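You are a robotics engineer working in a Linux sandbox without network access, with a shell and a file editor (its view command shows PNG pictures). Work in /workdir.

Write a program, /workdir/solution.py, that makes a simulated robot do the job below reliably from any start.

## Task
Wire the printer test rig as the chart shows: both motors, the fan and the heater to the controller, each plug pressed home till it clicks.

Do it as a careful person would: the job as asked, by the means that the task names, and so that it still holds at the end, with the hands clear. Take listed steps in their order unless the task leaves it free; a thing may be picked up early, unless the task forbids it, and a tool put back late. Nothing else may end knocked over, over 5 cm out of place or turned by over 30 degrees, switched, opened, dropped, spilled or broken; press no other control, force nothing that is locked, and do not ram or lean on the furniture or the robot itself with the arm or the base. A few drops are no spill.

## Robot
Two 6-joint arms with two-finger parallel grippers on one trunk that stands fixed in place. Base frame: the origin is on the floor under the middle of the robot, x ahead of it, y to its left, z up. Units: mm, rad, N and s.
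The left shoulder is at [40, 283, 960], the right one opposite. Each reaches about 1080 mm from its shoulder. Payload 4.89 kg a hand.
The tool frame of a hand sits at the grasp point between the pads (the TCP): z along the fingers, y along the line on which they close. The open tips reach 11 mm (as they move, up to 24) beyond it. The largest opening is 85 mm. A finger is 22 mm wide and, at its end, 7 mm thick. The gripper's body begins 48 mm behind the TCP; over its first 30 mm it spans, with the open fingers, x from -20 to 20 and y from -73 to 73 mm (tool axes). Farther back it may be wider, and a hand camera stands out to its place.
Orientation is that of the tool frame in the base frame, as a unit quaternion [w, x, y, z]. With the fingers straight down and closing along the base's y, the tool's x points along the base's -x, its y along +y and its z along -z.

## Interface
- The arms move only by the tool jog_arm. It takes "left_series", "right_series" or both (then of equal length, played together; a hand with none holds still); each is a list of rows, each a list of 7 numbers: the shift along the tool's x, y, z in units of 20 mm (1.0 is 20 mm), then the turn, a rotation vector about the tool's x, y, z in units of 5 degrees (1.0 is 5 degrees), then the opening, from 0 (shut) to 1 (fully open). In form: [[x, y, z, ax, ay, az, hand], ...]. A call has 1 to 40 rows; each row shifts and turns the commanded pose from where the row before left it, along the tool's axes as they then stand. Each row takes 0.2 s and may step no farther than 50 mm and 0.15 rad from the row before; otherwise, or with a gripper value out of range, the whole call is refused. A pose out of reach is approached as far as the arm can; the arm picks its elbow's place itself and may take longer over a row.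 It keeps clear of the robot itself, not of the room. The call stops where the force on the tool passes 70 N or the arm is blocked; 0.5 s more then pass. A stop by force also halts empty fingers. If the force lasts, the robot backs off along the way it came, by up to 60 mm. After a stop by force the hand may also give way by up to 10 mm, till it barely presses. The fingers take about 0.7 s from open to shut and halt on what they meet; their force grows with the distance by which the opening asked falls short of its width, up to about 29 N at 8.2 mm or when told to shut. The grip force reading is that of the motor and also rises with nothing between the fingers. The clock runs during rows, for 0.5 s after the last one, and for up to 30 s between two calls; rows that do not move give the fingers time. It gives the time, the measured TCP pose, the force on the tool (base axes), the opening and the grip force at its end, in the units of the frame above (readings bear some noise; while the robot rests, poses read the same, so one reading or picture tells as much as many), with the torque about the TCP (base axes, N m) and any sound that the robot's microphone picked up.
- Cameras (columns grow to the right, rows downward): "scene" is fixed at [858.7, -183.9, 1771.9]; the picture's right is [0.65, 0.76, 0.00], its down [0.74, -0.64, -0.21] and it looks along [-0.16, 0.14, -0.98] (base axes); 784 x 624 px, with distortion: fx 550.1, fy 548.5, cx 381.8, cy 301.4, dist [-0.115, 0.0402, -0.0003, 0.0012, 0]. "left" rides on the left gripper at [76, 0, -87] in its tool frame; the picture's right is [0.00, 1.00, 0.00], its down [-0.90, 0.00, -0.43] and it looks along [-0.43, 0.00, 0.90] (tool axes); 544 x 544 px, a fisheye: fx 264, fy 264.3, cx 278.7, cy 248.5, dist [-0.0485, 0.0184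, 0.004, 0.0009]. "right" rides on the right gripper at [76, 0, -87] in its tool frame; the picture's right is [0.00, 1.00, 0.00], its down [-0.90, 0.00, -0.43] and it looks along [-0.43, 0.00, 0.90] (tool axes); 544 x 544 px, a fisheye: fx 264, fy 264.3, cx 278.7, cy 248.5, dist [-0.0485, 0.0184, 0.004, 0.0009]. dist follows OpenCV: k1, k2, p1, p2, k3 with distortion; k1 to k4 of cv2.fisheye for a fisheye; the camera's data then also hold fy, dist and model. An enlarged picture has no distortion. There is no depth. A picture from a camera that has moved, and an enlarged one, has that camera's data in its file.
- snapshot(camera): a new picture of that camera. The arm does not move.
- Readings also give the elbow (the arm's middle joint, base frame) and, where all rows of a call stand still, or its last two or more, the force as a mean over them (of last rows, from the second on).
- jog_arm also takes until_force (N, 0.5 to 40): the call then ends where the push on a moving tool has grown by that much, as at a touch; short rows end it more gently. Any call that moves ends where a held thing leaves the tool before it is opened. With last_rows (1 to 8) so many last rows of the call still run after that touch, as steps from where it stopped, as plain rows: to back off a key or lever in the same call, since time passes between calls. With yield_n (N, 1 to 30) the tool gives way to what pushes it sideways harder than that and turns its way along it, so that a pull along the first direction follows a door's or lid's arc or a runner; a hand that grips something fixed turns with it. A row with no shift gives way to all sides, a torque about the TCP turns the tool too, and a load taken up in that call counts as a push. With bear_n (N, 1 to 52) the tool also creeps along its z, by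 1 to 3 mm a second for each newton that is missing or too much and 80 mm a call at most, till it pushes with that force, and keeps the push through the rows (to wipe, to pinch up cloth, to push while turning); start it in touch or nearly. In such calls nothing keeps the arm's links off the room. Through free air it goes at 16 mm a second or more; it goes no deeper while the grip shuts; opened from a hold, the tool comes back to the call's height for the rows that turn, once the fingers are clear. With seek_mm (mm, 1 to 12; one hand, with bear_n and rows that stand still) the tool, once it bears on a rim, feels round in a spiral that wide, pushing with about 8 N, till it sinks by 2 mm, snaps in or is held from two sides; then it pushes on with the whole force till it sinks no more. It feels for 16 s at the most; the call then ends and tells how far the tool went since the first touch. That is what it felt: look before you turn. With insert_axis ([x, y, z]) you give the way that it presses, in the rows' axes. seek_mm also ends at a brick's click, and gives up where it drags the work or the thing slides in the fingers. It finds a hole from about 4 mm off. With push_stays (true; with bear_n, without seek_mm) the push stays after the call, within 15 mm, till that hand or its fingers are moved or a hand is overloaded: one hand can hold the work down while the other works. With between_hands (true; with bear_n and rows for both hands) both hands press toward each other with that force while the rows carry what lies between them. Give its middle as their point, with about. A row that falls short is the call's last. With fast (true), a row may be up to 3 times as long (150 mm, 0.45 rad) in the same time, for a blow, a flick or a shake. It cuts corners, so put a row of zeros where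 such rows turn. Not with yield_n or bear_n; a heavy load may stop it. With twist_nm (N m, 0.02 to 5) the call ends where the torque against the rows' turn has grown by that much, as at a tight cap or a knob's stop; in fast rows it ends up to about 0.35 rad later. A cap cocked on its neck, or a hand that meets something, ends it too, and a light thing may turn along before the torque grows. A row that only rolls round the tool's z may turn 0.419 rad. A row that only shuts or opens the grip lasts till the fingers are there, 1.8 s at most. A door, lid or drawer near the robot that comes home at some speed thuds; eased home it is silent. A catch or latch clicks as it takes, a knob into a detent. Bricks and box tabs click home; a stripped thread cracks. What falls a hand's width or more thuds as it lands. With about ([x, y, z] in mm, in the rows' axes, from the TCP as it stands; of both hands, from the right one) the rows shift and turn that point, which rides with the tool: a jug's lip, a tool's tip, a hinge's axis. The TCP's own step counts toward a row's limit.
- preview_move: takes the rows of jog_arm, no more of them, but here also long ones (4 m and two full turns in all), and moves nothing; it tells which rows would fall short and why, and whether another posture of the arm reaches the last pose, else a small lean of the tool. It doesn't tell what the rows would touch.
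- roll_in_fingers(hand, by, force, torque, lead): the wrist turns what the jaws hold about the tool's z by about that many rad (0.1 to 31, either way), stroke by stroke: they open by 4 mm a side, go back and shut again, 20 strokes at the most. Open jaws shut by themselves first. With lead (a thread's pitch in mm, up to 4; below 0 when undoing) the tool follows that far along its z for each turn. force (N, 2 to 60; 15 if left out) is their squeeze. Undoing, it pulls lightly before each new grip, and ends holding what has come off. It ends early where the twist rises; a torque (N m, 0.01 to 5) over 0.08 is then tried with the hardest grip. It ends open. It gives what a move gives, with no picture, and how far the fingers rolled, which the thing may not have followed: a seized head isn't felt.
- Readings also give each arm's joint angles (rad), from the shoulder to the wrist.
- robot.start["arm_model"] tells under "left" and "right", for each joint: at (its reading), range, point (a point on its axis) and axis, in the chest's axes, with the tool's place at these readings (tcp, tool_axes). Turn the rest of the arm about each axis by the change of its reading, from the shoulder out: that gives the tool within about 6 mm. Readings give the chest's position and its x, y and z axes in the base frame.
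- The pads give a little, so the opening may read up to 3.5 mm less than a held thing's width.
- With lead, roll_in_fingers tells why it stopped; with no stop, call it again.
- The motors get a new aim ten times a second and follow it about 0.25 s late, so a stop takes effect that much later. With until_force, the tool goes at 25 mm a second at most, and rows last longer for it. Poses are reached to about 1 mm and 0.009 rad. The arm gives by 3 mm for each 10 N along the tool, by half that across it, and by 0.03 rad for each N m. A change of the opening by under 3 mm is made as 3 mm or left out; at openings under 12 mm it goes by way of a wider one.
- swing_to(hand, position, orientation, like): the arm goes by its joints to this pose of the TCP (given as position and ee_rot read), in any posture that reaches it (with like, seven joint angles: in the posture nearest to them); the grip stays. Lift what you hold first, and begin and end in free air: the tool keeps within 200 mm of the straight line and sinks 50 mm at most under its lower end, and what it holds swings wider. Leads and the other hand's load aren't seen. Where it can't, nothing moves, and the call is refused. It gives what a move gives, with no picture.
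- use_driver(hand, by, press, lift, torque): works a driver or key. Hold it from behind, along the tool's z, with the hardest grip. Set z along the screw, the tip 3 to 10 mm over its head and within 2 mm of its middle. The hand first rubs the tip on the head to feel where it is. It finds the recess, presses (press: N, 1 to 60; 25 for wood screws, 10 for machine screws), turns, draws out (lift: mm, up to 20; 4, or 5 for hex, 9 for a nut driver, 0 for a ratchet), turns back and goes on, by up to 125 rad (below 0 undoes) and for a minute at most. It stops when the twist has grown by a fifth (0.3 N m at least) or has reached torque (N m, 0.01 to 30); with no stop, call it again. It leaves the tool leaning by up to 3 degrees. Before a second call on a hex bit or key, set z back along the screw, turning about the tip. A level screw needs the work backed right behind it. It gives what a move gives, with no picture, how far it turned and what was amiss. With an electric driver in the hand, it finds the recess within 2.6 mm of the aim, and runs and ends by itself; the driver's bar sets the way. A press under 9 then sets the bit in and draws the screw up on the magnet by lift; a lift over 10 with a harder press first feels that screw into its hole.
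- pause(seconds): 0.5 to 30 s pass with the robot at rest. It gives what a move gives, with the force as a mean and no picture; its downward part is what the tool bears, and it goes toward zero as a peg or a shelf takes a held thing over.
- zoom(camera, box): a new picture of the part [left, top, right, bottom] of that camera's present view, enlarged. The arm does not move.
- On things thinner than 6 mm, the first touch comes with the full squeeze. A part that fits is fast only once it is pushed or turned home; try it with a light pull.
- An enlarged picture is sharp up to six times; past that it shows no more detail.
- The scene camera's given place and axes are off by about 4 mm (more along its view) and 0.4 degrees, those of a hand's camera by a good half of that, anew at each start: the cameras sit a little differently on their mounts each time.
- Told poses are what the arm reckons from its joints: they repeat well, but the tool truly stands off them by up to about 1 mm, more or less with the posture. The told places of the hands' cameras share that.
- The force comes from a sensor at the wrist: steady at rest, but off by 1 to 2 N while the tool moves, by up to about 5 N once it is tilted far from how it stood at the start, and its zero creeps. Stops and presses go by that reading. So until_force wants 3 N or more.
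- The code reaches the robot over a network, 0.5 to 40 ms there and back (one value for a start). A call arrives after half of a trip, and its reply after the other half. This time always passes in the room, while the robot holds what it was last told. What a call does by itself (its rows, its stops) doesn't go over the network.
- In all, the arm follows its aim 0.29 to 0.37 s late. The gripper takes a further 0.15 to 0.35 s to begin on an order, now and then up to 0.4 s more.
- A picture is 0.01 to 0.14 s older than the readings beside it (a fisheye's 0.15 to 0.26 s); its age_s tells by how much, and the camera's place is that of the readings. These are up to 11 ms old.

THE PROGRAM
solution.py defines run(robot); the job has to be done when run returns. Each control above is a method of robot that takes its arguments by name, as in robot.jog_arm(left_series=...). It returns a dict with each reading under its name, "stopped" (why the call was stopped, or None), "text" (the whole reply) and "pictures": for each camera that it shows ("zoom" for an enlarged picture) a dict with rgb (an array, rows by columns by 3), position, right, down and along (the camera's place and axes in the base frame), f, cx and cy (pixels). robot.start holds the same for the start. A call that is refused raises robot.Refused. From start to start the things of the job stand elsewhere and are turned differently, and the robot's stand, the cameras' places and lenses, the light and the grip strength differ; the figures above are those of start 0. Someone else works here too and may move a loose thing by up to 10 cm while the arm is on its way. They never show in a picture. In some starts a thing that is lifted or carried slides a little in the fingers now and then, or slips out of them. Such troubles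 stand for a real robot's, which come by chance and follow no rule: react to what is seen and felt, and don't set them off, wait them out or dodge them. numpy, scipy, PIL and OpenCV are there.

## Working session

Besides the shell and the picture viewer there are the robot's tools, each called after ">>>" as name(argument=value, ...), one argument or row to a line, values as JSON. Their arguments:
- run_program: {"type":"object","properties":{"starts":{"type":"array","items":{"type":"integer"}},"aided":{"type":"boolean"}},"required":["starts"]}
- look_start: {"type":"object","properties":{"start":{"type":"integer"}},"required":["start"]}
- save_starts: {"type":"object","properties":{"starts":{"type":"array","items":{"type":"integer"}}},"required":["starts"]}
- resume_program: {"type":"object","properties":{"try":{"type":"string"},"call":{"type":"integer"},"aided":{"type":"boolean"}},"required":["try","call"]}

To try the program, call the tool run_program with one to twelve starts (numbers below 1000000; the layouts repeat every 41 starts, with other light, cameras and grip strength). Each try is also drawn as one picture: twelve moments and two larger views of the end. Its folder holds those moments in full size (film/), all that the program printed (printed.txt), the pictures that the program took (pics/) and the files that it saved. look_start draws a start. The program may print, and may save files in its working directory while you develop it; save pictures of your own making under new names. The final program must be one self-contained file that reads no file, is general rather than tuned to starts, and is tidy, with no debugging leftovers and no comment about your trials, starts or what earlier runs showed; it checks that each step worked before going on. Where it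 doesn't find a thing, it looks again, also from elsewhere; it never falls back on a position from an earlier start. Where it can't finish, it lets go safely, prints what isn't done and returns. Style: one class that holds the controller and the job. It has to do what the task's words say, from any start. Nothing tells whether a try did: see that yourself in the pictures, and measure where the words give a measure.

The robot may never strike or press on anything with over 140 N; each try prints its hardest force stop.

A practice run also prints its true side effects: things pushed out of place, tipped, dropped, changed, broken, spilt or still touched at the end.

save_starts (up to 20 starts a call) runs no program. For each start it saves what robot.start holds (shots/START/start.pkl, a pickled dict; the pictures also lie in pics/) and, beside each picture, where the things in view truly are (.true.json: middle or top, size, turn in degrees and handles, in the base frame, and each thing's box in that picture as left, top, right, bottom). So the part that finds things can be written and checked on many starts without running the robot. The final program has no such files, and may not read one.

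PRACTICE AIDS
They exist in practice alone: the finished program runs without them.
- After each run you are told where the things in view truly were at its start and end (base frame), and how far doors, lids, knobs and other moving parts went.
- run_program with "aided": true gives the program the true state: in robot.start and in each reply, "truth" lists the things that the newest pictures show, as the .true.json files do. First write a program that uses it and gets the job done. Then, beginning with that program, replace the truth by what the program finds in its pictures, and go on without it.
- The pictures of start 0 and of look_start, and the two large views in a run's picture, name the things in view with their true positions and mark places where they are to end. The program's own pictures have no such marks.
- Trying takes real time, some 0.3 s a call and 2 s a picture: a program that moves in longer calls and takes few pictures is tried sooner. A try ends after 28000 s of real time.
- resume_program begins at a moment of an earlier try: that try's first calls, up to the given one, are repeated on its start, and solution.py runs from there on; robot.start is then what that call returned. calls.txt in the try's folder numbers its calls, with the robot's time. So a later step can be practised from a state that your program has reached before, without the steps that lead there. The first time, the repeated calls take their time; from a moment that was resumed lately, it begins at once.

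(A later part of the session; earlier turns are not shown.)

```bash
cd /workdir; ls -R runs/002_start0 | head -80; cut -c1-400 runs/002_start0/printed.txt; cat runs/002_start0/calls.txt | cut -c1-200
```

```text
runs/002_start0:
a.pkl
b.pkl
c0.pkl
c1.pkl
c2.pkl
c3.pkl
calls.txt
d0.pkl
d1.pkl
d2.pkl
d3.pkl
e.pkl
f.pkl
film
film.png
pics
printed.txt
solution.py

runs/002_start0/film:
00_0s.png
01_0s.png
02_5s.png
03_5s.png
04_5s.png
05_5s.png
06_11s.png
07_11s.png
08_11s.png
09_11s.png
10_13s.png
11_13s.png

runs/002_start0/pics:
000_left.json
000_left.png
000_right.json
000_right.png
000_scene.json
000_scene.png
003_right.json
003_right.png
004_zoom.json
004_zoom.png
008_right.json
008_right.png
009_zoom.json
009_zoom.png
011_right.json
011_right.png
012_zoom.json
012_zoom.png
014_right.json
014_right.png
015_zoom.json
015_zoom.png
018_right.json
018_right.png
019_zoom.json
019_zoom.png
022_right.json
022_right.png
023_zoom.json
023_zoom.png
/workdir/runs/002_start0 ['.link', 'solution.py', 'printed.txt', 'pics']
go right [ 430. -140.  900.] err [ 0.3 -0.1 -0.7] [ 0.11 -0.11  0.11] None [] 1.02
clock: 2.5
left_position: [622.3, 203.0, 1073.5]
left_ee_rot: [0.0, 0.001, 1.0, 0.0]
left_contact_force: [0.2, -0.2, 0.4]
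left_moment: [0.02, 0.03, 0.01]
left_gripper_width: 85.2
left_grasp_force: 0.0
left_joint angles: [0.145, 0.237, 0.0, 1.48, 1.719, 1.571, 0.143]
left_elbow: [158.2, 399.3, 1373.1]
right_position: [430.3, -140.1, 899.3]
right_ee_rot: [0.001, 0.001, 1.0, -0.001]
right_contact_force: [0.3, -0.4, 0.2]
right_moment: [0.06, 0.05, 0.0]
right_gripper_width: 85.2
right_grasp_force: 0.0
right_joint angles: [0.356, 0.086, 0.0, 2.15, 2.236, 1.573, 0.356]
right_elbow: [90.9, -400.9, 1383.0]
right joints allow a turn about the tool's z of: [2.618, -3.316]
chest position: [0.0, -0.2, 960.1]
chest axes: [[1.0, 0.0, 0.0], [0.0, 1.0, 0.0], [0.0, 0.0, 1.0]]
go right [ 400. -140.  800.] err [-0.6  0.2  1.1] [0.   0.   0.11] None [] 0.53
taken
1.78 times; it has an f, cx and cy of its own
{'position': array([ 323.5, -139.6,  888.1]), 'right': array([ 4.0e-04,  1.0e+00, -1.1e-03]), 'down': array([0.9031, 0.    , 0.4294]), 'along': array([ 0.4294, -0.0012, -0.9031]), 'f': 470.9, 'cx': 281.6, 'cy': 281.1, 'age_s': 0.214, 'rgb': (544, 544, 3)}
go right [ 400. -140.  900.] err [ 0.3 -0.6 -0.3] [-0.23  0.23 -0.34] None [] 0.61
go right [440. 100. 850.] err [ 0.1  0.  -0.6] [ 0.34 -0.23  0.23] None [] 1.22
go right [600. 100. 850.] err [-18.2   0.3  -0.6] [-0.11  0.23 -0.34] None [] 0.85
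go right [690. 100. 850.] err [-108.4    0.4   -0.3] [-0.23  0.11 -0.34] None [] 0.38
go right [850. 100. 850.] err [-268.4    0.4   -0.4] [-0.23  0.11 -0.34] None [] 0.58
go right [ 850. -100.  900.] err [-267.6  199.8  -50.4] [-0.23  0.11 -0.34] None [] 0.53
go right [ 990. -130.  830.] err [-407.7  229.8   19.6] [-0.28 17.3  -0.31] None [] 0.62
{'stopped': None, 'text': 'right hand would fall short: row 1 (row 1: the arm would meet the other arm; short by 200.0 mm and 0.0 rad; another posture of the arm reaches the last pose)', 'right hand would fall short': 'row 1 (row 1: the arm would meet the other arm; short by 200.0 mm and 0.0 rad; another posture of the arm reaches the last pose)', 'truth': [{'name': 'red lead', 'centre': [513.0, -
1 2.5 s jog_arm
2 3.8 s jog_arm
3 3.8 s snapshot
4 3.9 s zoom
5 5.2 s jog_arm
6 7.2 s jog_arm
7 7.2 s snapshot
8 7.3 s zoom
9 8.8 s jog_arm
10 8.8 s snapshot
11 8.8 s zoom
12 9.7 s jog_arm
13 9.7 s snapshot
14 9.8 s zoom
15 10.7 s jog_arm
16 10.7 s snapshot
17 10.7 s zoom
18 11.6 s jog_arm
19 12.5 s jog_arm
20 12.5 s snapshot
21 12.5 s zoom
22 12.6 s preview_move
```

View /workdir/runs/002_start0/film.png

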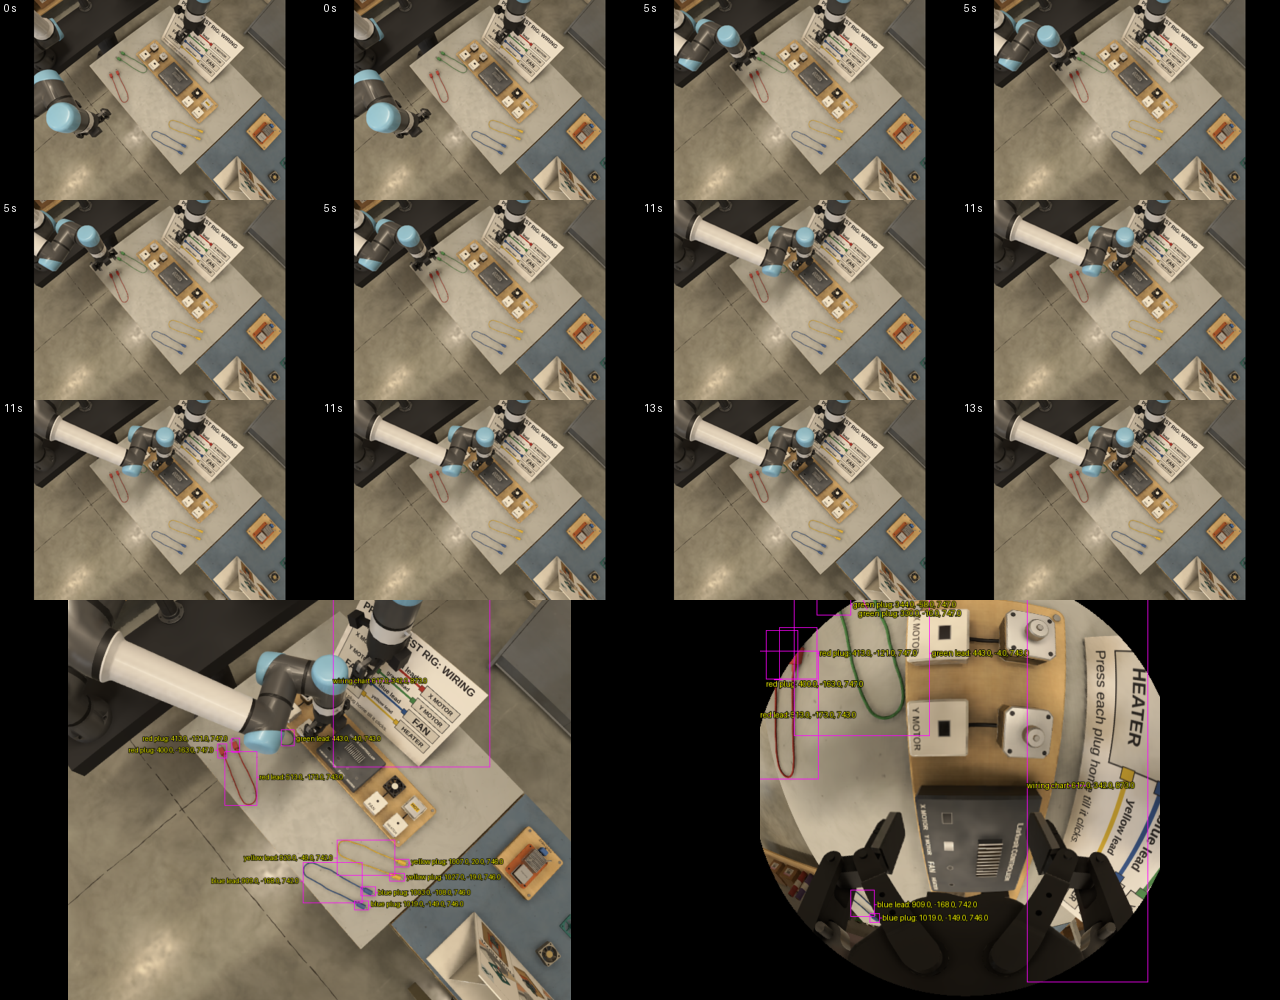

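```bash
cd /workdir; cat > v/mont.py <<'EOF'
import sys
from PIL import Image, ImageDraw
out=sys.argv[1]; cols=int(sys.argv[2]); size=int(sys.argv[3]); fs=sys.argv[4:]
ims=[Image.open(f).convert('RGB') for f in fs]
rows=(len(ims)+cols-1)//cols
h=max(int(size*i.height/i.width) for i in ims)
M=Image.new('RGB',(cols*size,rows*h))
for k,(f,i) in enumerate(zip(fs,ims)):
    i=i.resize((size,int(size*i.height/i.width)),Image.LANCZOS); ImageDraw.Draw(i).text((3,3),f.split('/')[-1],fill=(255,0,255))
    M.paste(i,((k%cols)*size,(k//cols)*h))
M.save(out)
EOF
cd runs/002_start0/pics; python3 /workdir/v/mont.py /workdir/v/a.png 2 544 003_right.png 004_zoom.png 009_zoom.png 012_zoom.png
```

```text
(no output)
```

View /workdir/v/a.png

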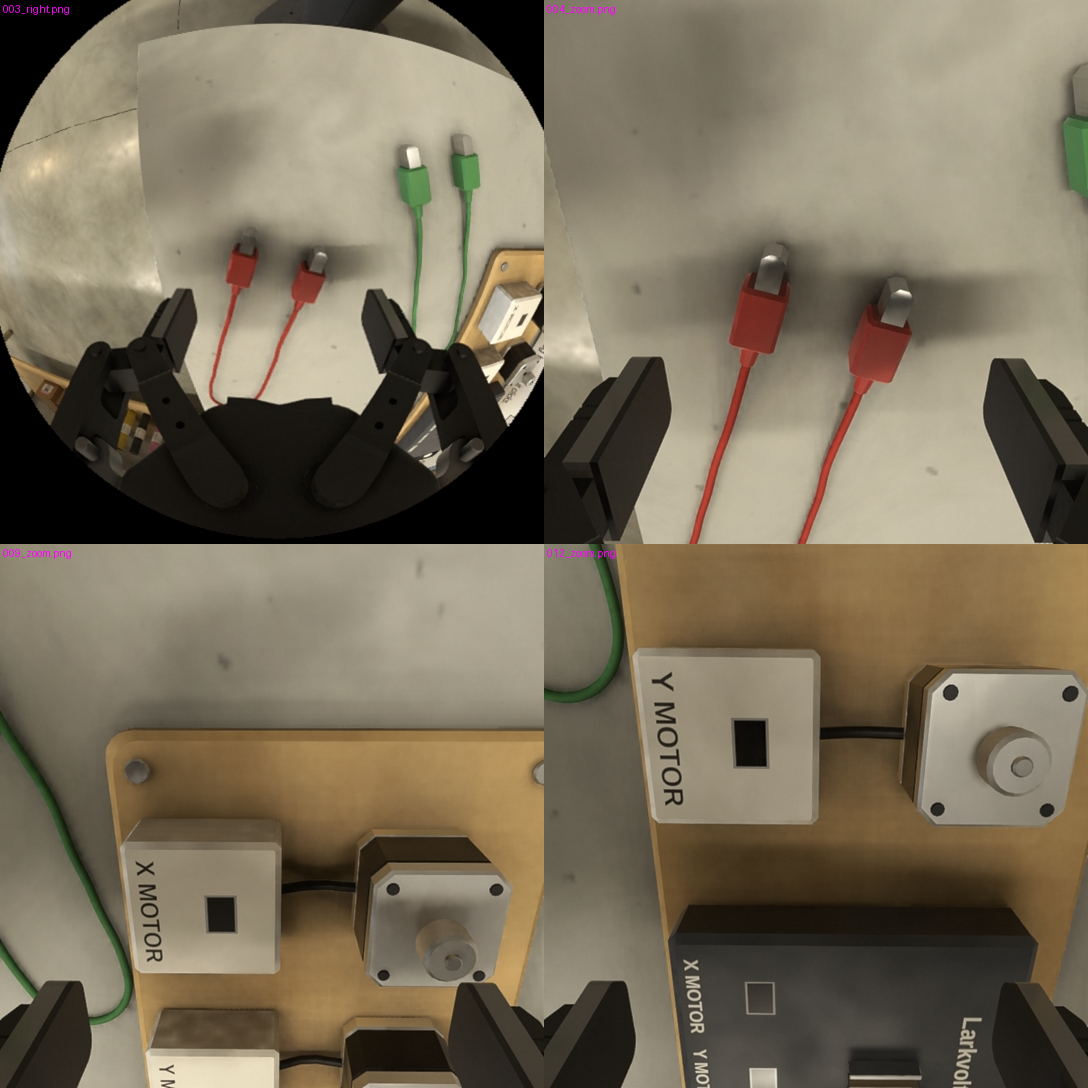

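```bash
cd /workdir; cat > xl.py <<'EOF'
import numpy as np, pickle, os, time
from scipy.spatial.transform import Rotation as Rot
def qR(q): return Rot.from_quat([q[1],q[2],q[3],q[0]]).as_matrix()
def Rq(R):
    q=Rot.from_matrix(R).as_quat(); return [float(q[3]),float(q[0]),float(q[1]),float(q[2])]
DOWN=np.diag([-1.,1,-1])
def rz(d): return Rot.from_euler('z',d,degrees=True).as_matrix()
def ry(d): return Rot.from_euler('y',d,degrees=True).as_matrix()
def rx(d): return Rot.from_euler('x',d,degrees=True).as_matrix()
def project(p, P):
    d = np.asarray(P,float) - np.asarray(p['position'])
    x = d@np.asarray(p['right']); y = d@np.asarray(p['down']); z = d@np.asarray(p['along'])
    m = p.get('model'); fy = p.get('fy', p['f'])
    if m=='fisheye':
        r=np.hypot(x,y); th=np.arctan2(r,z); k=p['dist']
        td=th*(1+k[0]*th**2+k[1]*th**4+k[2]*th**6+k[3]*th**8)
        s=td/np.maximum(r,1e-9); u,v=x*s,y*s
    elif m=='radial':
        a,b=x/z,y/z; r2=a*a+b*b; k1,k2,p1,p2,k3=p['dist']
        g=1+k1*r2+k2*r2**2+k3*r2**3
        u=a*g+2*p1*a*b+p2*(r2+2*a*a); v=b*g+p1*(r2+2*b*b)+2*p2*a*b
    else: u,v=x/z,y/z
    return np.stack([p['cx']+p['f']*u,p['cy']+fy*v],-1)
class X:
    def __init__(s,robot):
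        s.r=robot; s.last=robot.start; s.grip={'left':1.,'right':1.}; s.n=0
    def pose(s,h): return np.array(s.last[h+'_position'],float), qR(s.last[h+'_ee_rot'])
    def rows(s,h,p,R,step=40,ang=0.14):
        p0,R0=s.pose(h); rv=Rot.from_matrix(R0.T@R).as_rotvec()
        n=int(max(1,np.ceil(np.linalg.norm(p-p0)/step),np.ceil(np.linalg.norm(rv)/ang)))
        out=[]
        for i in range(n):
            Ri=R0@Rot.from_rotvec(rv*i/n).as_matrix()
            out.append([*(Ri.T@(p-p0)/n/20),*(np.degrees(rv/n)/5),s.grip[h]])
        return [[float(v) for v in r] for r in out]
    def go(s,h,p,R,step=40,**k):
        p=np.array(p,float)
        t=time.time()
        s.last=s.r.jog_arm(**{h+'_series':s.rows(h,p,R,step)},**k)
        q,Q=s.pose(h)
        print('go',h,p.round(1),'err',(q-p).round(1),np.degrees(Rot.from_matrix(R.T@Q).as_rotvec()).round(2),s.last['stopped'],'F',s.last[h+'_contact_force'],'w',s.last[h+'_gripper_width'],'q',s.last[h+'_joint angles'])
        s.extra()
    def extra(s):
        for l in s.last['text'].split('\n'):
            if not l.startswith(('clock','left_','right_','chest','right joints','left joints')): print('    >>',l)
    def hand(s,h,w,n=3):
        s.grip[h]=w
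        s.last=s.r.jog_arm(**{h+'_series':[[0,0,0,0,0,0,w]]*n})
        print('hand',w,s.last[h+'_gripper_width'],s.last[h+'_grasp_force'],s.last[h+'_contact_force']); s.extra()
    def keep(s,r,name):
        pickle.dump(dict(r,truth=None),open(name+'.pkl','wb'))
    def cam(s,h):
        p,R=s.pose(h); c=dict(s.r.start['pictures'][h]); c.pop('rgb')
        c['position']=p+R@np.array([76,0,-87.]); c['right']=R[:,1]; c['down']=R@np.array([-.903,0,-.43]); c['along']=R@np.array([-.43,0,.903])
        return c
    def zoom(s,h,P,half,name):
        c=s.cam(h) if h!='scene' else s.r.start['pictures']['scene']
        u,v=project(c,P)
        r=s.r.zoom(camera=h,box=[int(u-half),int(v-half),int(u+half),int(v+half)])
        print(name,r['text']); r.update({k:s.last[k] for k in ('right_position','right_ee_rot','right_gripper_width')}); s.keep(r,name)
        from PIL import Image
        Image.fromarray(r['pictures']['zoom']['rgb']).save(name+'.png')
    def snap(s,h,name):
        r=s.r.snapshot(camera=h); r.update({k:s.last[k] for k in ('right_position','right_ee_rot','right_gripper_width')}); s.keep(r,name)
        from PIL import Image
        Image.fromarray(r['pictures'][h]['rgb']).save(name+'.png')
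    def park(s):
        p,R=s.pose('left')
        s.go('left',p+[0,0,1200-p[2]],R)
        s.go('left',[400,650,1200],R)
EOF
cat > v/main.py <<'EOF'
def run(robot):
    x=X(robot); x.park()
    x.go('right',[430,-140,900],DOWN)
    x.go('right',[470,-140,790],DOWN)
    x.zoom('right',[405,-142,747],65,'p1')
    x.go('right',[400,-140,790],DOWN)
    x.zoom('right',[405,-142,747],55,'p2')
    x.go('right',[350,-140,790],DOWN@ry(-30))
    x.zoom('right',[405,-142,747],55,'p3')
    x.go('right',[400,-40,790],DOWN)
    x.zoom('right',[337,-37,747],65,'p4')
    x.go('right',[400,-40,850],DOWN)
    for i,px in enumerate([428,517,612,652,692,732,827,916]):
        x.go('right',[px+60,95,840],DOWN if px<800 else DOWN@ry(-20))
        x.zoom('right',[px,95,782],45,f's{i}')
        if i in (2,6): x.snap('right',f'w{i}')
    x.go('right',[850,-100,900],DOWN)
    x.go('right',[1040,-130,800],DOWN@ry(-30))
    x.zoom('right',[1010,-130,746],55,'p5')
    x.go('right',[1050,-130,790],DOWN@ry(0))
    x.zoom('right',[1010,-130,746],55,'p6')
EOF
cat xl.py v/main.py > solution.py
```

```text
(no output)
```

>>> run_program(
  starts=[0],
  aided=true,
)

```text
start 0: the program ran to its end; ended at 31 s after 35 calls; force stops 0; side effects: none; picture: runs/003_start0/film.png
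truly, at the start (base frame, mm): red lead middle [513.0, -173.0, 743.0]; red plug middle [400.0, -163.0, 747.0], turned -17.0 degrees; red plug middle [413.0, -121.0, 747.0], turned -8.0 degrees; green lead middle [443.0, -4.0, 743.0]; green plug middle [344.0, -58.0, 747.0], turned 16.0 degrees; green plug middle [330.0, -16.0, 747.0], turned -179.0 degrees; blue lead middle [909.0, -168.0, 742.0]; blue plug middle [1019.0, -149.0, 746.0], turned 159.0 degrees; blue plug middle [1003.0, -108.0, 746.0], turned -154.0 degrees; yellow lead middle [920.0, -49.0, 742.0]; yellow plug middle [1027.0, -19.0, 746.0], turned -137.0 degrees; yellow plug middle [1007.0, 20.0, 746.0], turned -159.0 degrees; wiring chart middle [617.0, 342.0, 873.0], turned 4.0 degrees
truly, at the end (base frame, mm): red lead middle [513.0, -173.0, 743.0]; red plug middle [400.0, -163.0, 747.0], turned -17.0 degrees; red plug middle [413.0, -121.0, 747.0], turned -8.0 degrees; green lead middle [443.0, -4.0, 743.0]; green plug middle [344.0, -58.0, 747.0], turned 16.0 degrees; green plug middle [330.0, -16.0, 747.0], turned -179.0 degrees; blue lead middle [909.0, -168.0, 742.0]; blue plug middle [1019.0, -149.0, 746.0], turned 159.0 degrees; blue plug middle [1003.0, -108.0, 746.0], turned -154.0 degrees; yellow lead middle [920.0, -49.0, 742.0]; yellow plug middle [1027.0, -19.0, 746.0], turned -137.0 degrees; yellow plug middle [1007.0, 20.0, 746.0], turned -159.0 degrees; print head leaflet middle [1460.0, -14.0, 873.0], turned 180.0 degrees
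0.1, -0.5] w 85.2 q [0.572, 0.272, 0.0, 2.089, 2.363, 1.567, 0.572]
go right [488.  95. 840.] err [ 0.8  0.5 -0.3] [0.11 0.23 0.  ] None F [-0.4, 0.0, -0.3] w 85.2 q [0.675, 0.599, 0.0, 1.595, 2.192, 1.571, 0.675]
s0 5.11 times; it has an f, cx and cy of its own
go right [577.  95. 840.] err [-0.2  0.1  0.1] [ 0.23 -0.11  0.  ] None F [-0.4, 0.1, 0.1] w 85.2 q [0.6, 0.717, 0.0, 1.382, 2.098, 1.576, 0.6]
s1 5.13 times; it has an f, cx and cy of its own
go right [672.  95. 840.] err [-0.1 -0.6 -0.4] [-0.34  0.11  0.  ] None F [-0.5, 0.2, 0.6] w 85.2 q [0.529, 0.874, 0.0, 1.094, 1.969, 1.566, 0.529]
s2 5.13 times; it has an f, cx and cy of its own
go right [712.  95. 840.] err [-0.5  0.1  0.7] [ 0.46 -0.11  0.  ] None F [-0.4, -0.1, 0.1] w 85.2 q [0.51, 0.958, 0.0, 0.927, 1.883, 1.578, 0.508]
s3 5.15 times; it has an f, cx and cy of its own
go right [752.  95. 840.] err [ 0.2  0.2 -0.3] [-0.46 -0.11  0.  ] None F [-0.2, -0.2, 0.0] w 85.2 q [0.483, 1.054, 0.0, 0.745, 1.803, 1.566, 0.482]
s4 5.12 times; it has an f, cx and cy of its own
go right [792.  95. 840.] err [ 0.2 -0.4  0.3] [0.   0.34 0.  ] None F [-0.2, -0.2, 0.1] w 85.2 q [0.463, 1.194, 0.0, 0.461, 1.651, 1.569, 0.461]
s5 5.13 times; it has an f, cx and cy of its own
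go right [887.  95. 840.] err [-0.6 -0.4  0.4] [ 0.34 -0.04 -0.06] None F [-0.8, 1.1, -0.7] w 85.2 q [0.457, 1.3, 0.0, 0.365, 1.981, 1.728, 0.433]
s6 4.61 times; it has an f, cx and cy of its own
go right [976.  95. 840.] err [-70.8  -1.   -0.9] [ 0.23 -0.39 -0.04] None F [-0.2, 1.5, -0.5] w 85.2 q [0.449, 1.47, 0.0, 0.021, 1.813, 1.724, 0.422]
    >> right hand out of reach, approached as far as the arm can: row 1 (row 1: joint 3 at its end (1 is at the shoulder); short by 12.0 mm and 0.0 rad)
s7 5.90 times; it has an f, cx and cy of its own
go right [ 850. -100.  900.] err [ 0.  -0.2  0.5] [-0.46 -0.34  0.  ] None F [-0.1, 0.1, -0.1] w 85.2 q [0.225, 0.976, 0.0, 0.738, 1.721, 1.564, 0.225]
go right [1040. -130.  800.] err [-0.4 -1.  -0.4] [ 0.11  0.34 -0.03] None F [-0.8, 1.4, 0.2] w 85.2 q [0.176, 1.445, 0.0, 0.26, 2.215, 1.66, 0.154]
p5 4.42 times; it has an f, cx and cy of its own
go right [1050. -130.  790.] err [-9.6 -0.2  8.3] [  0.23 -27.77   0.  ] None F [-0.1, 1.6, -0.2] w 85.2 q [0.176, 1.538, 0.0, 0.051, 2.065, 1.656, 0.155]
    >> right hand out of reach, approached as far as the arm can: row 1 (row 1: joint 3 at its end (1 is at the shoulder); short by 3.0 mm and 0.087 rad)
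p6 4.45 times; it has an f, cx and cy of its own
```

```bash
cd /workdir/runs/003_start0; python3 /workdir/v/mont.py /workdir/v/a.png 3 500 p1.png p2.png p3.png p4.png p5.png p6.png;  python3 /workdir/v/mont.py /workdir/v/b.png 4 380 s?.png
```

```text
(no output)
```

View /workdir/v/a.png

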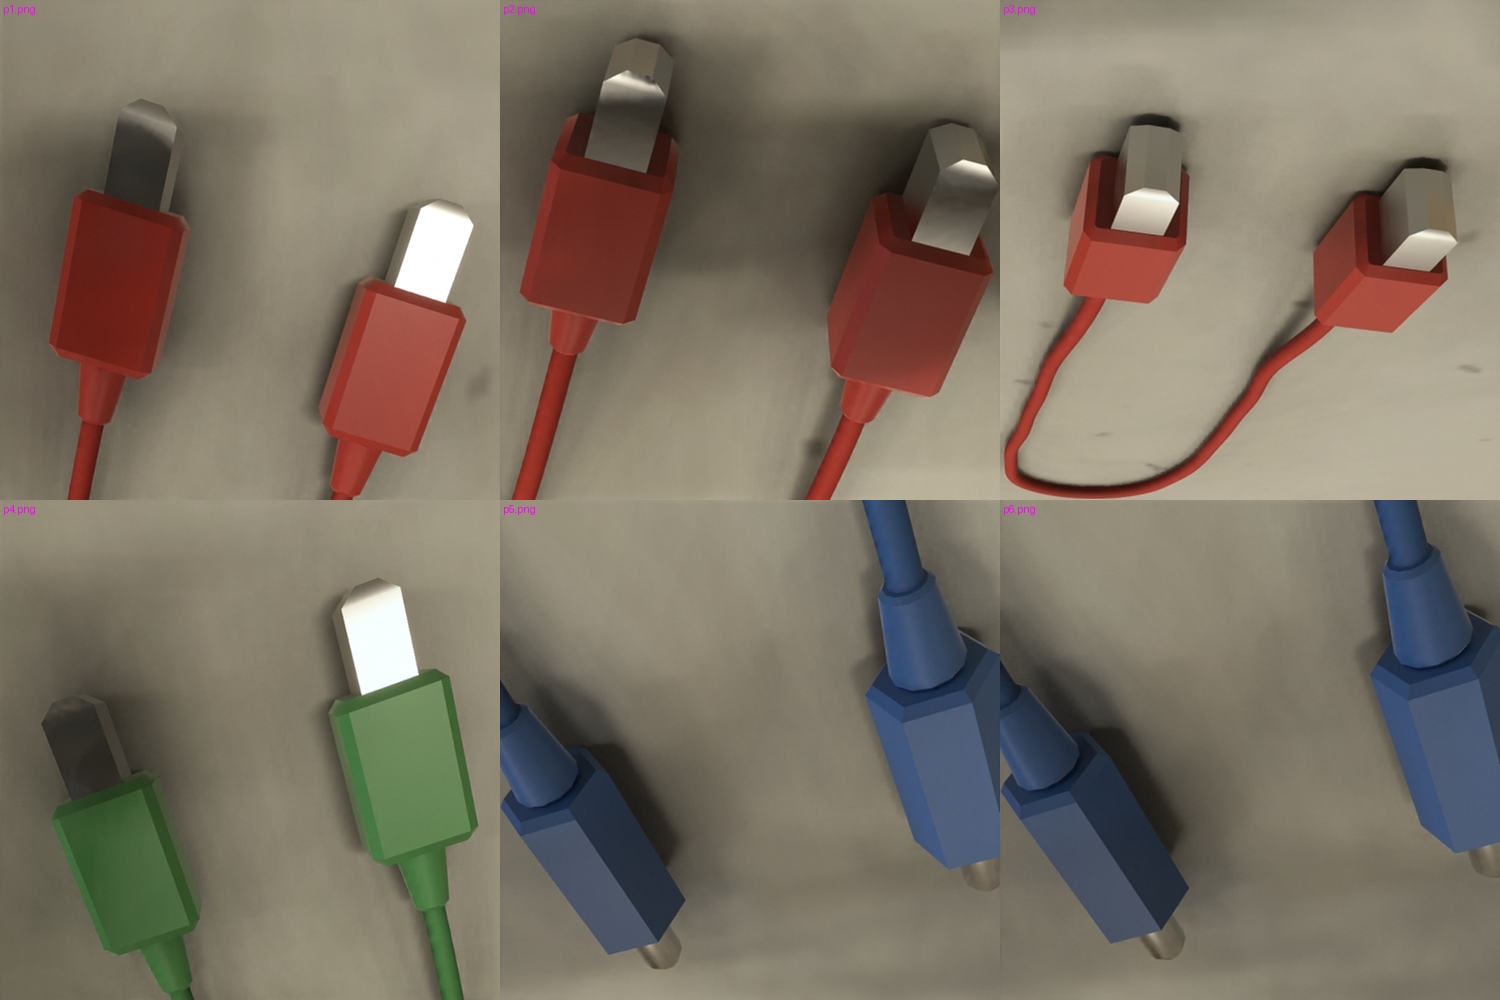

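View /workdir/v/b.png

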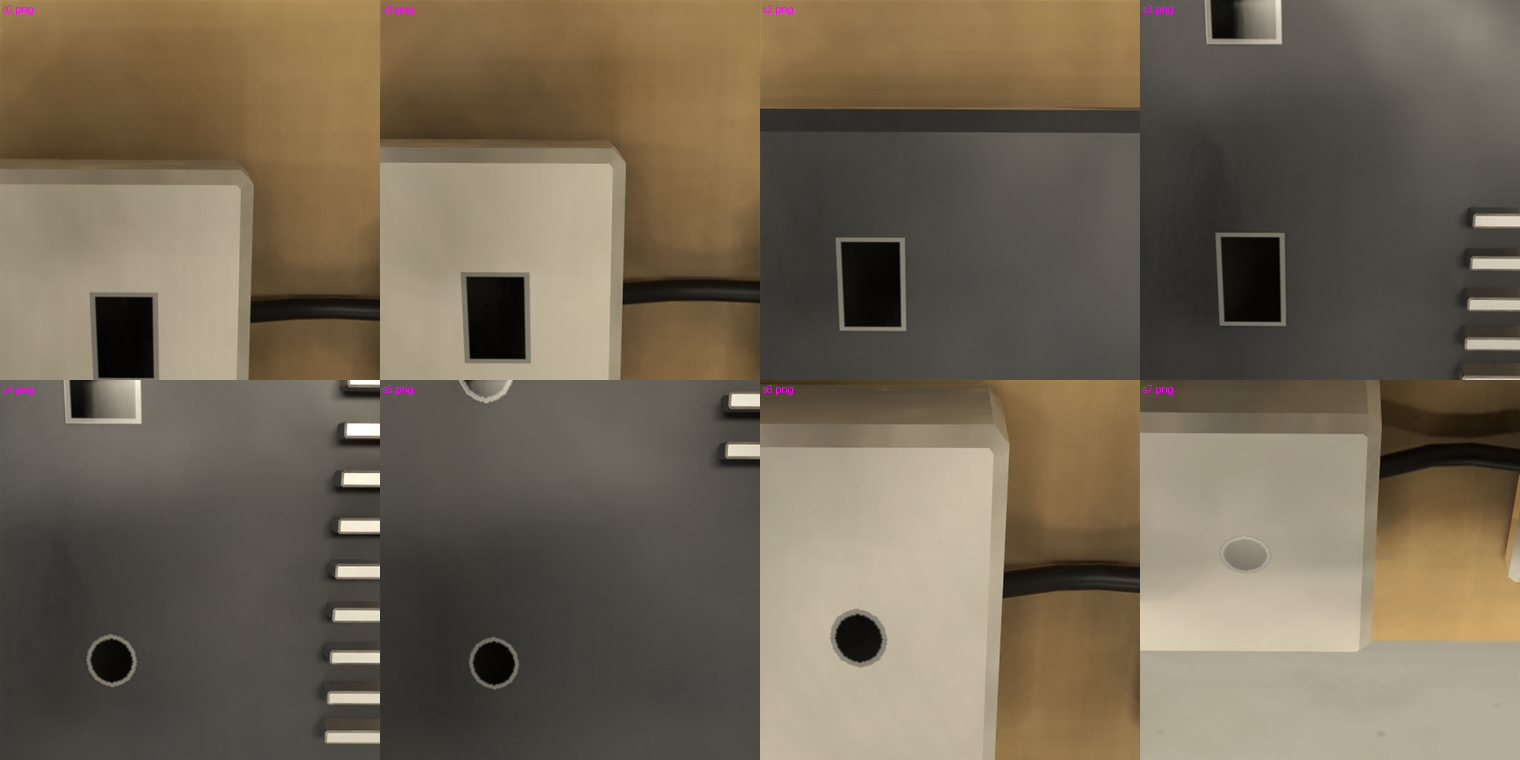

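```bash
cd /workdir; python3 - <<'EOF'
import json
for s in range(20):
    t=json.load(open(f'shots/{s}/pics/000_scene.true.json'))
    print(s,' '.join(f"{x['name'][0]}({x['centre'][0]:.0f},{x['centre'][1]:.0f},{x['foot_top_z'][0]-740:.0f}-{x['foot_top_z'][1]-740:.0f}{'' if x['tilt']==90 else ',t%d'%x['tilt']})" for x in t['things'] if 'plug' in x['name']))
EOF
cat > v/main.py <<'EOF'
def run(robot):
    x=X(robot); x.park()
    def view(T,R,dist,half,name):
        T=np.array(T,float)
        c=T-dist*(R@np.array([-.2,0,.98]))
        x.go('right',c-R@np.array([76,0,-87.]),R)
        x.zoom('right',T,half,name)
    x.go('right',[500,-100,900],DOWN)
    n=0
    for px in [475,632,712]:
        for yaw,tilt in [(0,0),(70,0),(-70,0),(0,-25),(150,-10)]:
            if px>700 and yaw==-70: continue
            view([px,88,782],rz(yaw)@DOWN@ry(tilt),200,85,f'a{n:02d}'); n+=1
    x.go('right',[700,50,900],rz(40)@DOWN)
    for yaw,tilt in [(0,-25),(30,-35),(60,-25),(30,-20)]:
        view([865,88,782],rz(yaw)@DOWN@ry(tilt),230,85,f'a{n:02d}'); n+=1
    x.go('right',[700,50,900],DOWN)
    x.go('right',[500,-100,900],DOWN)
    for yaw,tilt in [(0,0),(90,0),(90,-35),(-90,-30),(0,30),(170,0)]:
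        view([405,-142,747],rz(yaw)@DOWN@ry(tilt),175,55,f'r{n:02d}'); n+=1
    x.go('right',[500,-100,900],DOWN)
    x.go('right',[850,-100,900],DOWN@ry(-30))
    for yaw,tilt in [(0,-25),(20,-38),(-20,-35),(40,-35)]:
        view([1010,-128,746],rz(yaw)@DOWN@ry(tilt),190,55,f'b{n:02d}'); n+=1
EOF
cat xl.py v/main.py > solution.py
```

```text
0 r(400,-163,0-15) r(413,-121,0-15) g(344,-58,0-15) g(330,-16,0-15) b(1019,-149,0-12) b(1003,-108,0-12) y(1027,-19,0-12) y(1007,20,0-12)
1 r(371,-269,0-15) r(347,-232,0-15) g(469,-142,0-15) g(492,-104,0-15) b(961,-273,0-12) b(955,-230,0-12) y(933,-163,0-12) y(947,-121,0-12)
2 r(261,-136,0-15) r(285,-99,0-15) g(405,-52,0-15) g(387,-12,0-15) b(971,-157,0-12) b(989,-119,0-12) y(998,-32,0-12) y(978,9,0-12)
3 r(357,-163,0-15) r(340,-122,0-15) g(271,71,0-15) g(267,115,0-15) b(905,-189,0-12) b(897,-146,0-12) y(848,-54,0-12) y(834,-12,0-12)
4 r(381,-176,0-15) r(392,-134,0-15) g(264,-52,0-15) g(286,-14,0-15) b(950,-168,0-12) b(963,-126,0-12) y(867,-74,0-12) y(872,-30,0-12)
5 r(316,-229,0-15) r(333,-189,0-15) g(262,-96,0-15) g(271,-53,0-15) b(823,-251,0-12) b(831,-208,0-12) y(908,-148,0-12) y(921,-106,0-12)
6 r(484,-180,0-15) r(471,-138,0-15) g(364,-3,0-15) g(342,35,0-15) b(920,-194,0-12) b(919,-150,0-12) y(895,-58,0-12) y(872,-21,0-12)
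7 r(405,-25,0-15) r(409,19,0-15) g(318,65,0-15) g(331,107,0-15) b(860,-22,0-12) b(870,21,0-12) y(993,-20,0-12) y(990,24,0-12)
8 r(272,-130,0-15) r(268,-86,0-15) g(441,-60,0-15) g(463,-22,0-15) b(844,-128,0-12) b(872,-95,0-13,t89) y(958,-53,0-12) y(952,-10,0-12)
9 r(437,-153,0-15) r(438,-109,0-15) g(287,16,0-15) g(283,60,0-15) b(828,-142,0-12) b(852,-105,0-12) y(945,-58,0-12) y(959,-16,0-12)
10 r(369,-63,0-15) r(366,-19,0-15) g(503,33,0-15) g(479,70,0-15) b(943,-47,0-12) b(954,-4,0-12) y(1007,126,0-12) y(1014,169,0-12)
11 r(276,-228,0-15) r(296,-189,0-15) g(297,-119,0-15) g(270,-83,0-15) b(991,-231,0-12) b(971,-193,0-12) y(944,-129,0-12) y(945,-85,0-12)
12 r(376,-177,0-15) r(362,-135,0-15) g(422,-50,0-15) g(418,-7,0-15) b(869,-190,0-12) b(864,-146,0-12) y(841,-50,0-12) y(862,-11,0-12)
13 r(441,-151,0-15) r(424,-118,0-15) g(401,-64,0-15) g(407,-20,0-15) b(853,-163,0-12) b(849,-119,0-12) y(896,-55,0-12) y(903,-11,0-12)
14 r(405,-180,0-15) r(416,-138,0-15) g(401,-65,0-15) g(399,-21,0-15) b(1062,-83,0-12) b(1051,-41,0-12) y(868,-60,0-12) y(875,-16,0-12)
15 r(249,-27,0-15) r(248,17,0-15) g(272,62,0-15) g(264,105,0-15) b(896,-179,0-12) b(879,-138,0-12) y(956,-72,0-12) y(953,-28,0-12)
16 r(341,-249,0-15) r(346,-206,0-15) g(260,32,0-15) g(259,76,0-15) b(825,-230,0-12) b(833,-187,0-12) y(854,-100,0-12) y(847,-57,0-12)
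17 r(317,-127,0-15) r(313,-84,0-15) g(430,-70,0-15) g(438,-27,0-15) b(989,-125,0-12) b(977,-82,0-12) y(934,-22,0-12) y(960,13,0-12)
18 r(340,-142,0-15) r(355,-100,0-15) g(341,-37,0-15) g(330,5,0-15) b(960,-145,0-12) b(953,-102,0-12) y(862,-120,0-12) y(851,-78,0-12)
19 r(443,-138,0-15) r(443,-94,0-15) g(296,-4,0-15) g(276,35,0-15) b(889,-147,0-12) b(869,-108,0-12) y(962,-11,0-12) y(963,33,0-12)
```

>>> run_program(
  starts=[0],
)

```text
start 0: the program ran to its end; ended at 102 s after 64 calls; force stops 0; side effects: none; picture: runs/004_start0/film.png
truly, at the start (base frame, mm): red lead middle [513.0, -173.0, 743.0]; red plug middle [400.0, -163.0, 747.0], turned -17.0 degrees; red plug middle [413.0, -121.0, 747.0], turned -8.0 degrees; green lead middle [443.0, -4.0, 743.0]; green plug middle [344.0, -58.0, 747.0], turned 16.0 degrees; green plug middle [330.0, -16.0, 747.0], turned -179.0 degrees; blue lead middle [909.0, -168.0, 742.0]; blue plug middle [1019.0, -149.0, 746.0], turned 159.0 degrees; blue plug middle [1003.0, -108.0, 746.0], turned -154.0 degrees; yellow lead middle [920.0, -49.0, 742.0]; yellow plug middle [1027.0, -19.0, 746.0], turned -137.0 degrees; yellow plug middle [1007.0, 20.0, 746.0], turned -159.0 degrees; wiring chart middle [617.0, 342.0, 873.0], turned 4.0 degrees
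truly, at the end (base frame, mm): red lead middle [513.0, -173.0, 743.0]; red plug middle [400.0, -163.0, 747.0], turned -17.0 degrees; red plug middle [413.0, -121.0, 747.0], turned -8.0 degrees; green lead middle [443.0, -4.0, 743.0]; green plug middle [344.0, -58.0, 747.0], turned 16.0 degrees; green plug middle [330.0, -16.0, 747.0], turned -179.0 degrees; blue lead middle [909.0, -168.0, 742.0]; blue plug middle [1019.0, -149.0, 746.0], turned 159.0 degrees; blue plug middle [1003.0, -108.0, 746.0], turned -154.0 degrees; yellow lead middle [920.0, -49.0, 742.0]; yellow plug middle [1027.0, -19.0, 746.0], turned -137.0 degrees; yellow plug middle [1007.0, 20.0, 746.0], turned -159.0 degrees
4.41 times; it has an f, cx and cy of its own
go right [ 405.  -101.   831.5] err [-0.6 -0.1  0. ] [ 0.24  0.08 -0.32] None F [0.0, -0.4, 0.0] w 85.2 q [0.459, 0.232, 0.0, 2.211, 2.445, 1.574, -1.117]
r19 4.44 times; it has an f, cx and cy of its own
go right [ 405.  -156.9  839.7] err [ 0.5  0.4 -0.1] [-0.31 -0.23  0.1 ] None F [0.4, 0.1, 0.7] w 85.2 q [-0.028, 0.12, 0.0, 2.51, 2.602, 0.958, -1.606]
r20 4.43 times; it has an f, cx and cy of its own
go right [ 405.  -135.3  840.7] err [-0.7 -8.1 -0.1] [41.94 -0.6  66.34] None F [0.2, -1.3, -0.5] w 85.2 q [0.316, 0.384, 0.0, 1.899, 1.726, 1.482, -3.063]
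    >> right hand out of reach, approached as far as the arm can: row 14 (row 14: joint 6 at its end (1 is at the shoulder); short by 0.0 mm and 0.14 rad)
r21 4.28 times; it has an f, cx and cy of its own
go right [ 482.8 -142.   799.7] err [-78.4  -1.4  40.9] [  3.63  -6.25 168.97] None F [0.1, -1.6, -0.3] w 85.2 q [0.316, 0.384, 0.0, 1.899, 1.726, 1.48, -3.061]
    >> right hand out of reach, approached as far as the arm can: row 1 (row 1: joint 6 at its end (1 is at the shoulder); short by 4.0 mm and 0.14 rad)
r22 4.28 times; it has an f, cx and cy of its own
go right [ 364.6 -134.9  831.5] err [-0.   0.3 -0.5] [-0.24 -0.09 -0.02] None F [0.3, 0.0, -0.2] w 85.2 q [0.426, 0.127, 0.0, 2.347, 2.471, 1.573, -2.541]
r23 4.44 times; it has an f, cx and cy of its own
go right [ 500. -100.  900.] err [-0.4  0.2  1.4] [ 0.11 -0.46 -0.11] None F [-0.6, 0.2, -0.5] w 85.2 q [0.382, 0.255, 0.0, 1.937, 2.197, 1.574, 0.38]
go right [ 850. -100.  900.] err [-0.3 -0.9 -0.2] [-0.08  0.45  0.14] None F [-1.0, 1.4, -0.6] w 85.2 q [0.262, 0.792, 0.0, 1.302, 2.599, 1.698, 0.232]
go right [1002.5 -128.   852. ] err [0.5 0.3 1.1] [ 0.05 -0.41  0.22] None F [-0.6, 1.2, 0.0] w 85.2 q [0.185, 1.239, 0.0, 0.51, 2.185, 1.651, 0.171]
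b24 4.41 times; it has an f, cx and cy of its own
go right [ 980.7 -138.6  847.6] err [-0.  -0.6 -1. ] [-0.2   0.04 -0.03] None F [-0.6, 1.7, -0.6] w 85.2 q [0.12, 1.084, 0.0, 0.969, 2.704, 1.428, -0.183]
b25 4.45 times; it has an f, cx and cy of its own
go right [ 985.8 -119.2  849.1] err [-0.3  0.7  0.6] [ 0.21 -0.02 -0.02] None F [-0.8, 1.9, -0.9] w 85.2 q [0.26, 1.203, 0.0, 0.665, 2.388, 1.908, 0.518]
b26 4.44 times; it has an f, cx and cy of its own
go right [ 990.3 -144.6  849.1] err [ 0.6 -0.6 -0.5] [ 0.07 -0.13 -0.28] None F [0.1, 1.2, 0.0] w 85.2 q [0.063, 1.124, 0.0, 0.827, 2.466, 1.223, -0.548]
b27 4.43 times; it has an f, cx and cy of its own
```

```bash
cd /workdir; cat > v/u.py <<'EOF'
import sys; sys.path.insert(0,'/workdir')
from xl import *
import cv2
from PIL import Image
def load(f):
    r=pickle.load(open(f,'rb')); p=list(r['pictures'].values())[0]; p['tcp']=np.array(r['right_position']); p['R']=qR(r['right_ee_rot']); p['w']=r.get('right_gripper_width'); return p
def ortho(p,x0,x1,y0,y1,z,res):
    xs=np.arange(x0,x1,res); ys=np.arange(y1,y0,-res)
    X,Y=np.meshgrid(xs,ys)
    uv=project(p,np.stack([X,Y,np.full_like(X,z,dtype=float)],-1)).astype(np.float32)
    return cv2.remap(p['rgb'],uv[...,0],uv[...,1],cv2.INTER_CUBIC)
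def grid(ims,cols,f):
    ims=list(ims)
    while len(ims)%cols: ims.append(np.zeros_like(ims[0]))
    Image.fromarray(np.vstack([np.hstack(ims[i:i+cols]) for i in range(0,len(ims),cols)])).save(f)
EOF
python3 - <<'EOF'
import sys; sys.path.insert(0,'v')
from u import *
ims=[]
for n in range(18):
    p=load(f'runs/004_start0/a{n:02d}.pkl')
    cx=475 if n<5 else 632 if n<10 else 712 if n<14 else 865
    o=ortho(p,cx-75,cx+75,50,130,782,0.4).copy()
    cv2.putText(o,str(n),(3,15),0,.5,(255,0,0),1)
    ims.append(o)
grid(ims,4,'v/a.png')
EOF
```

```text
(no output)
```

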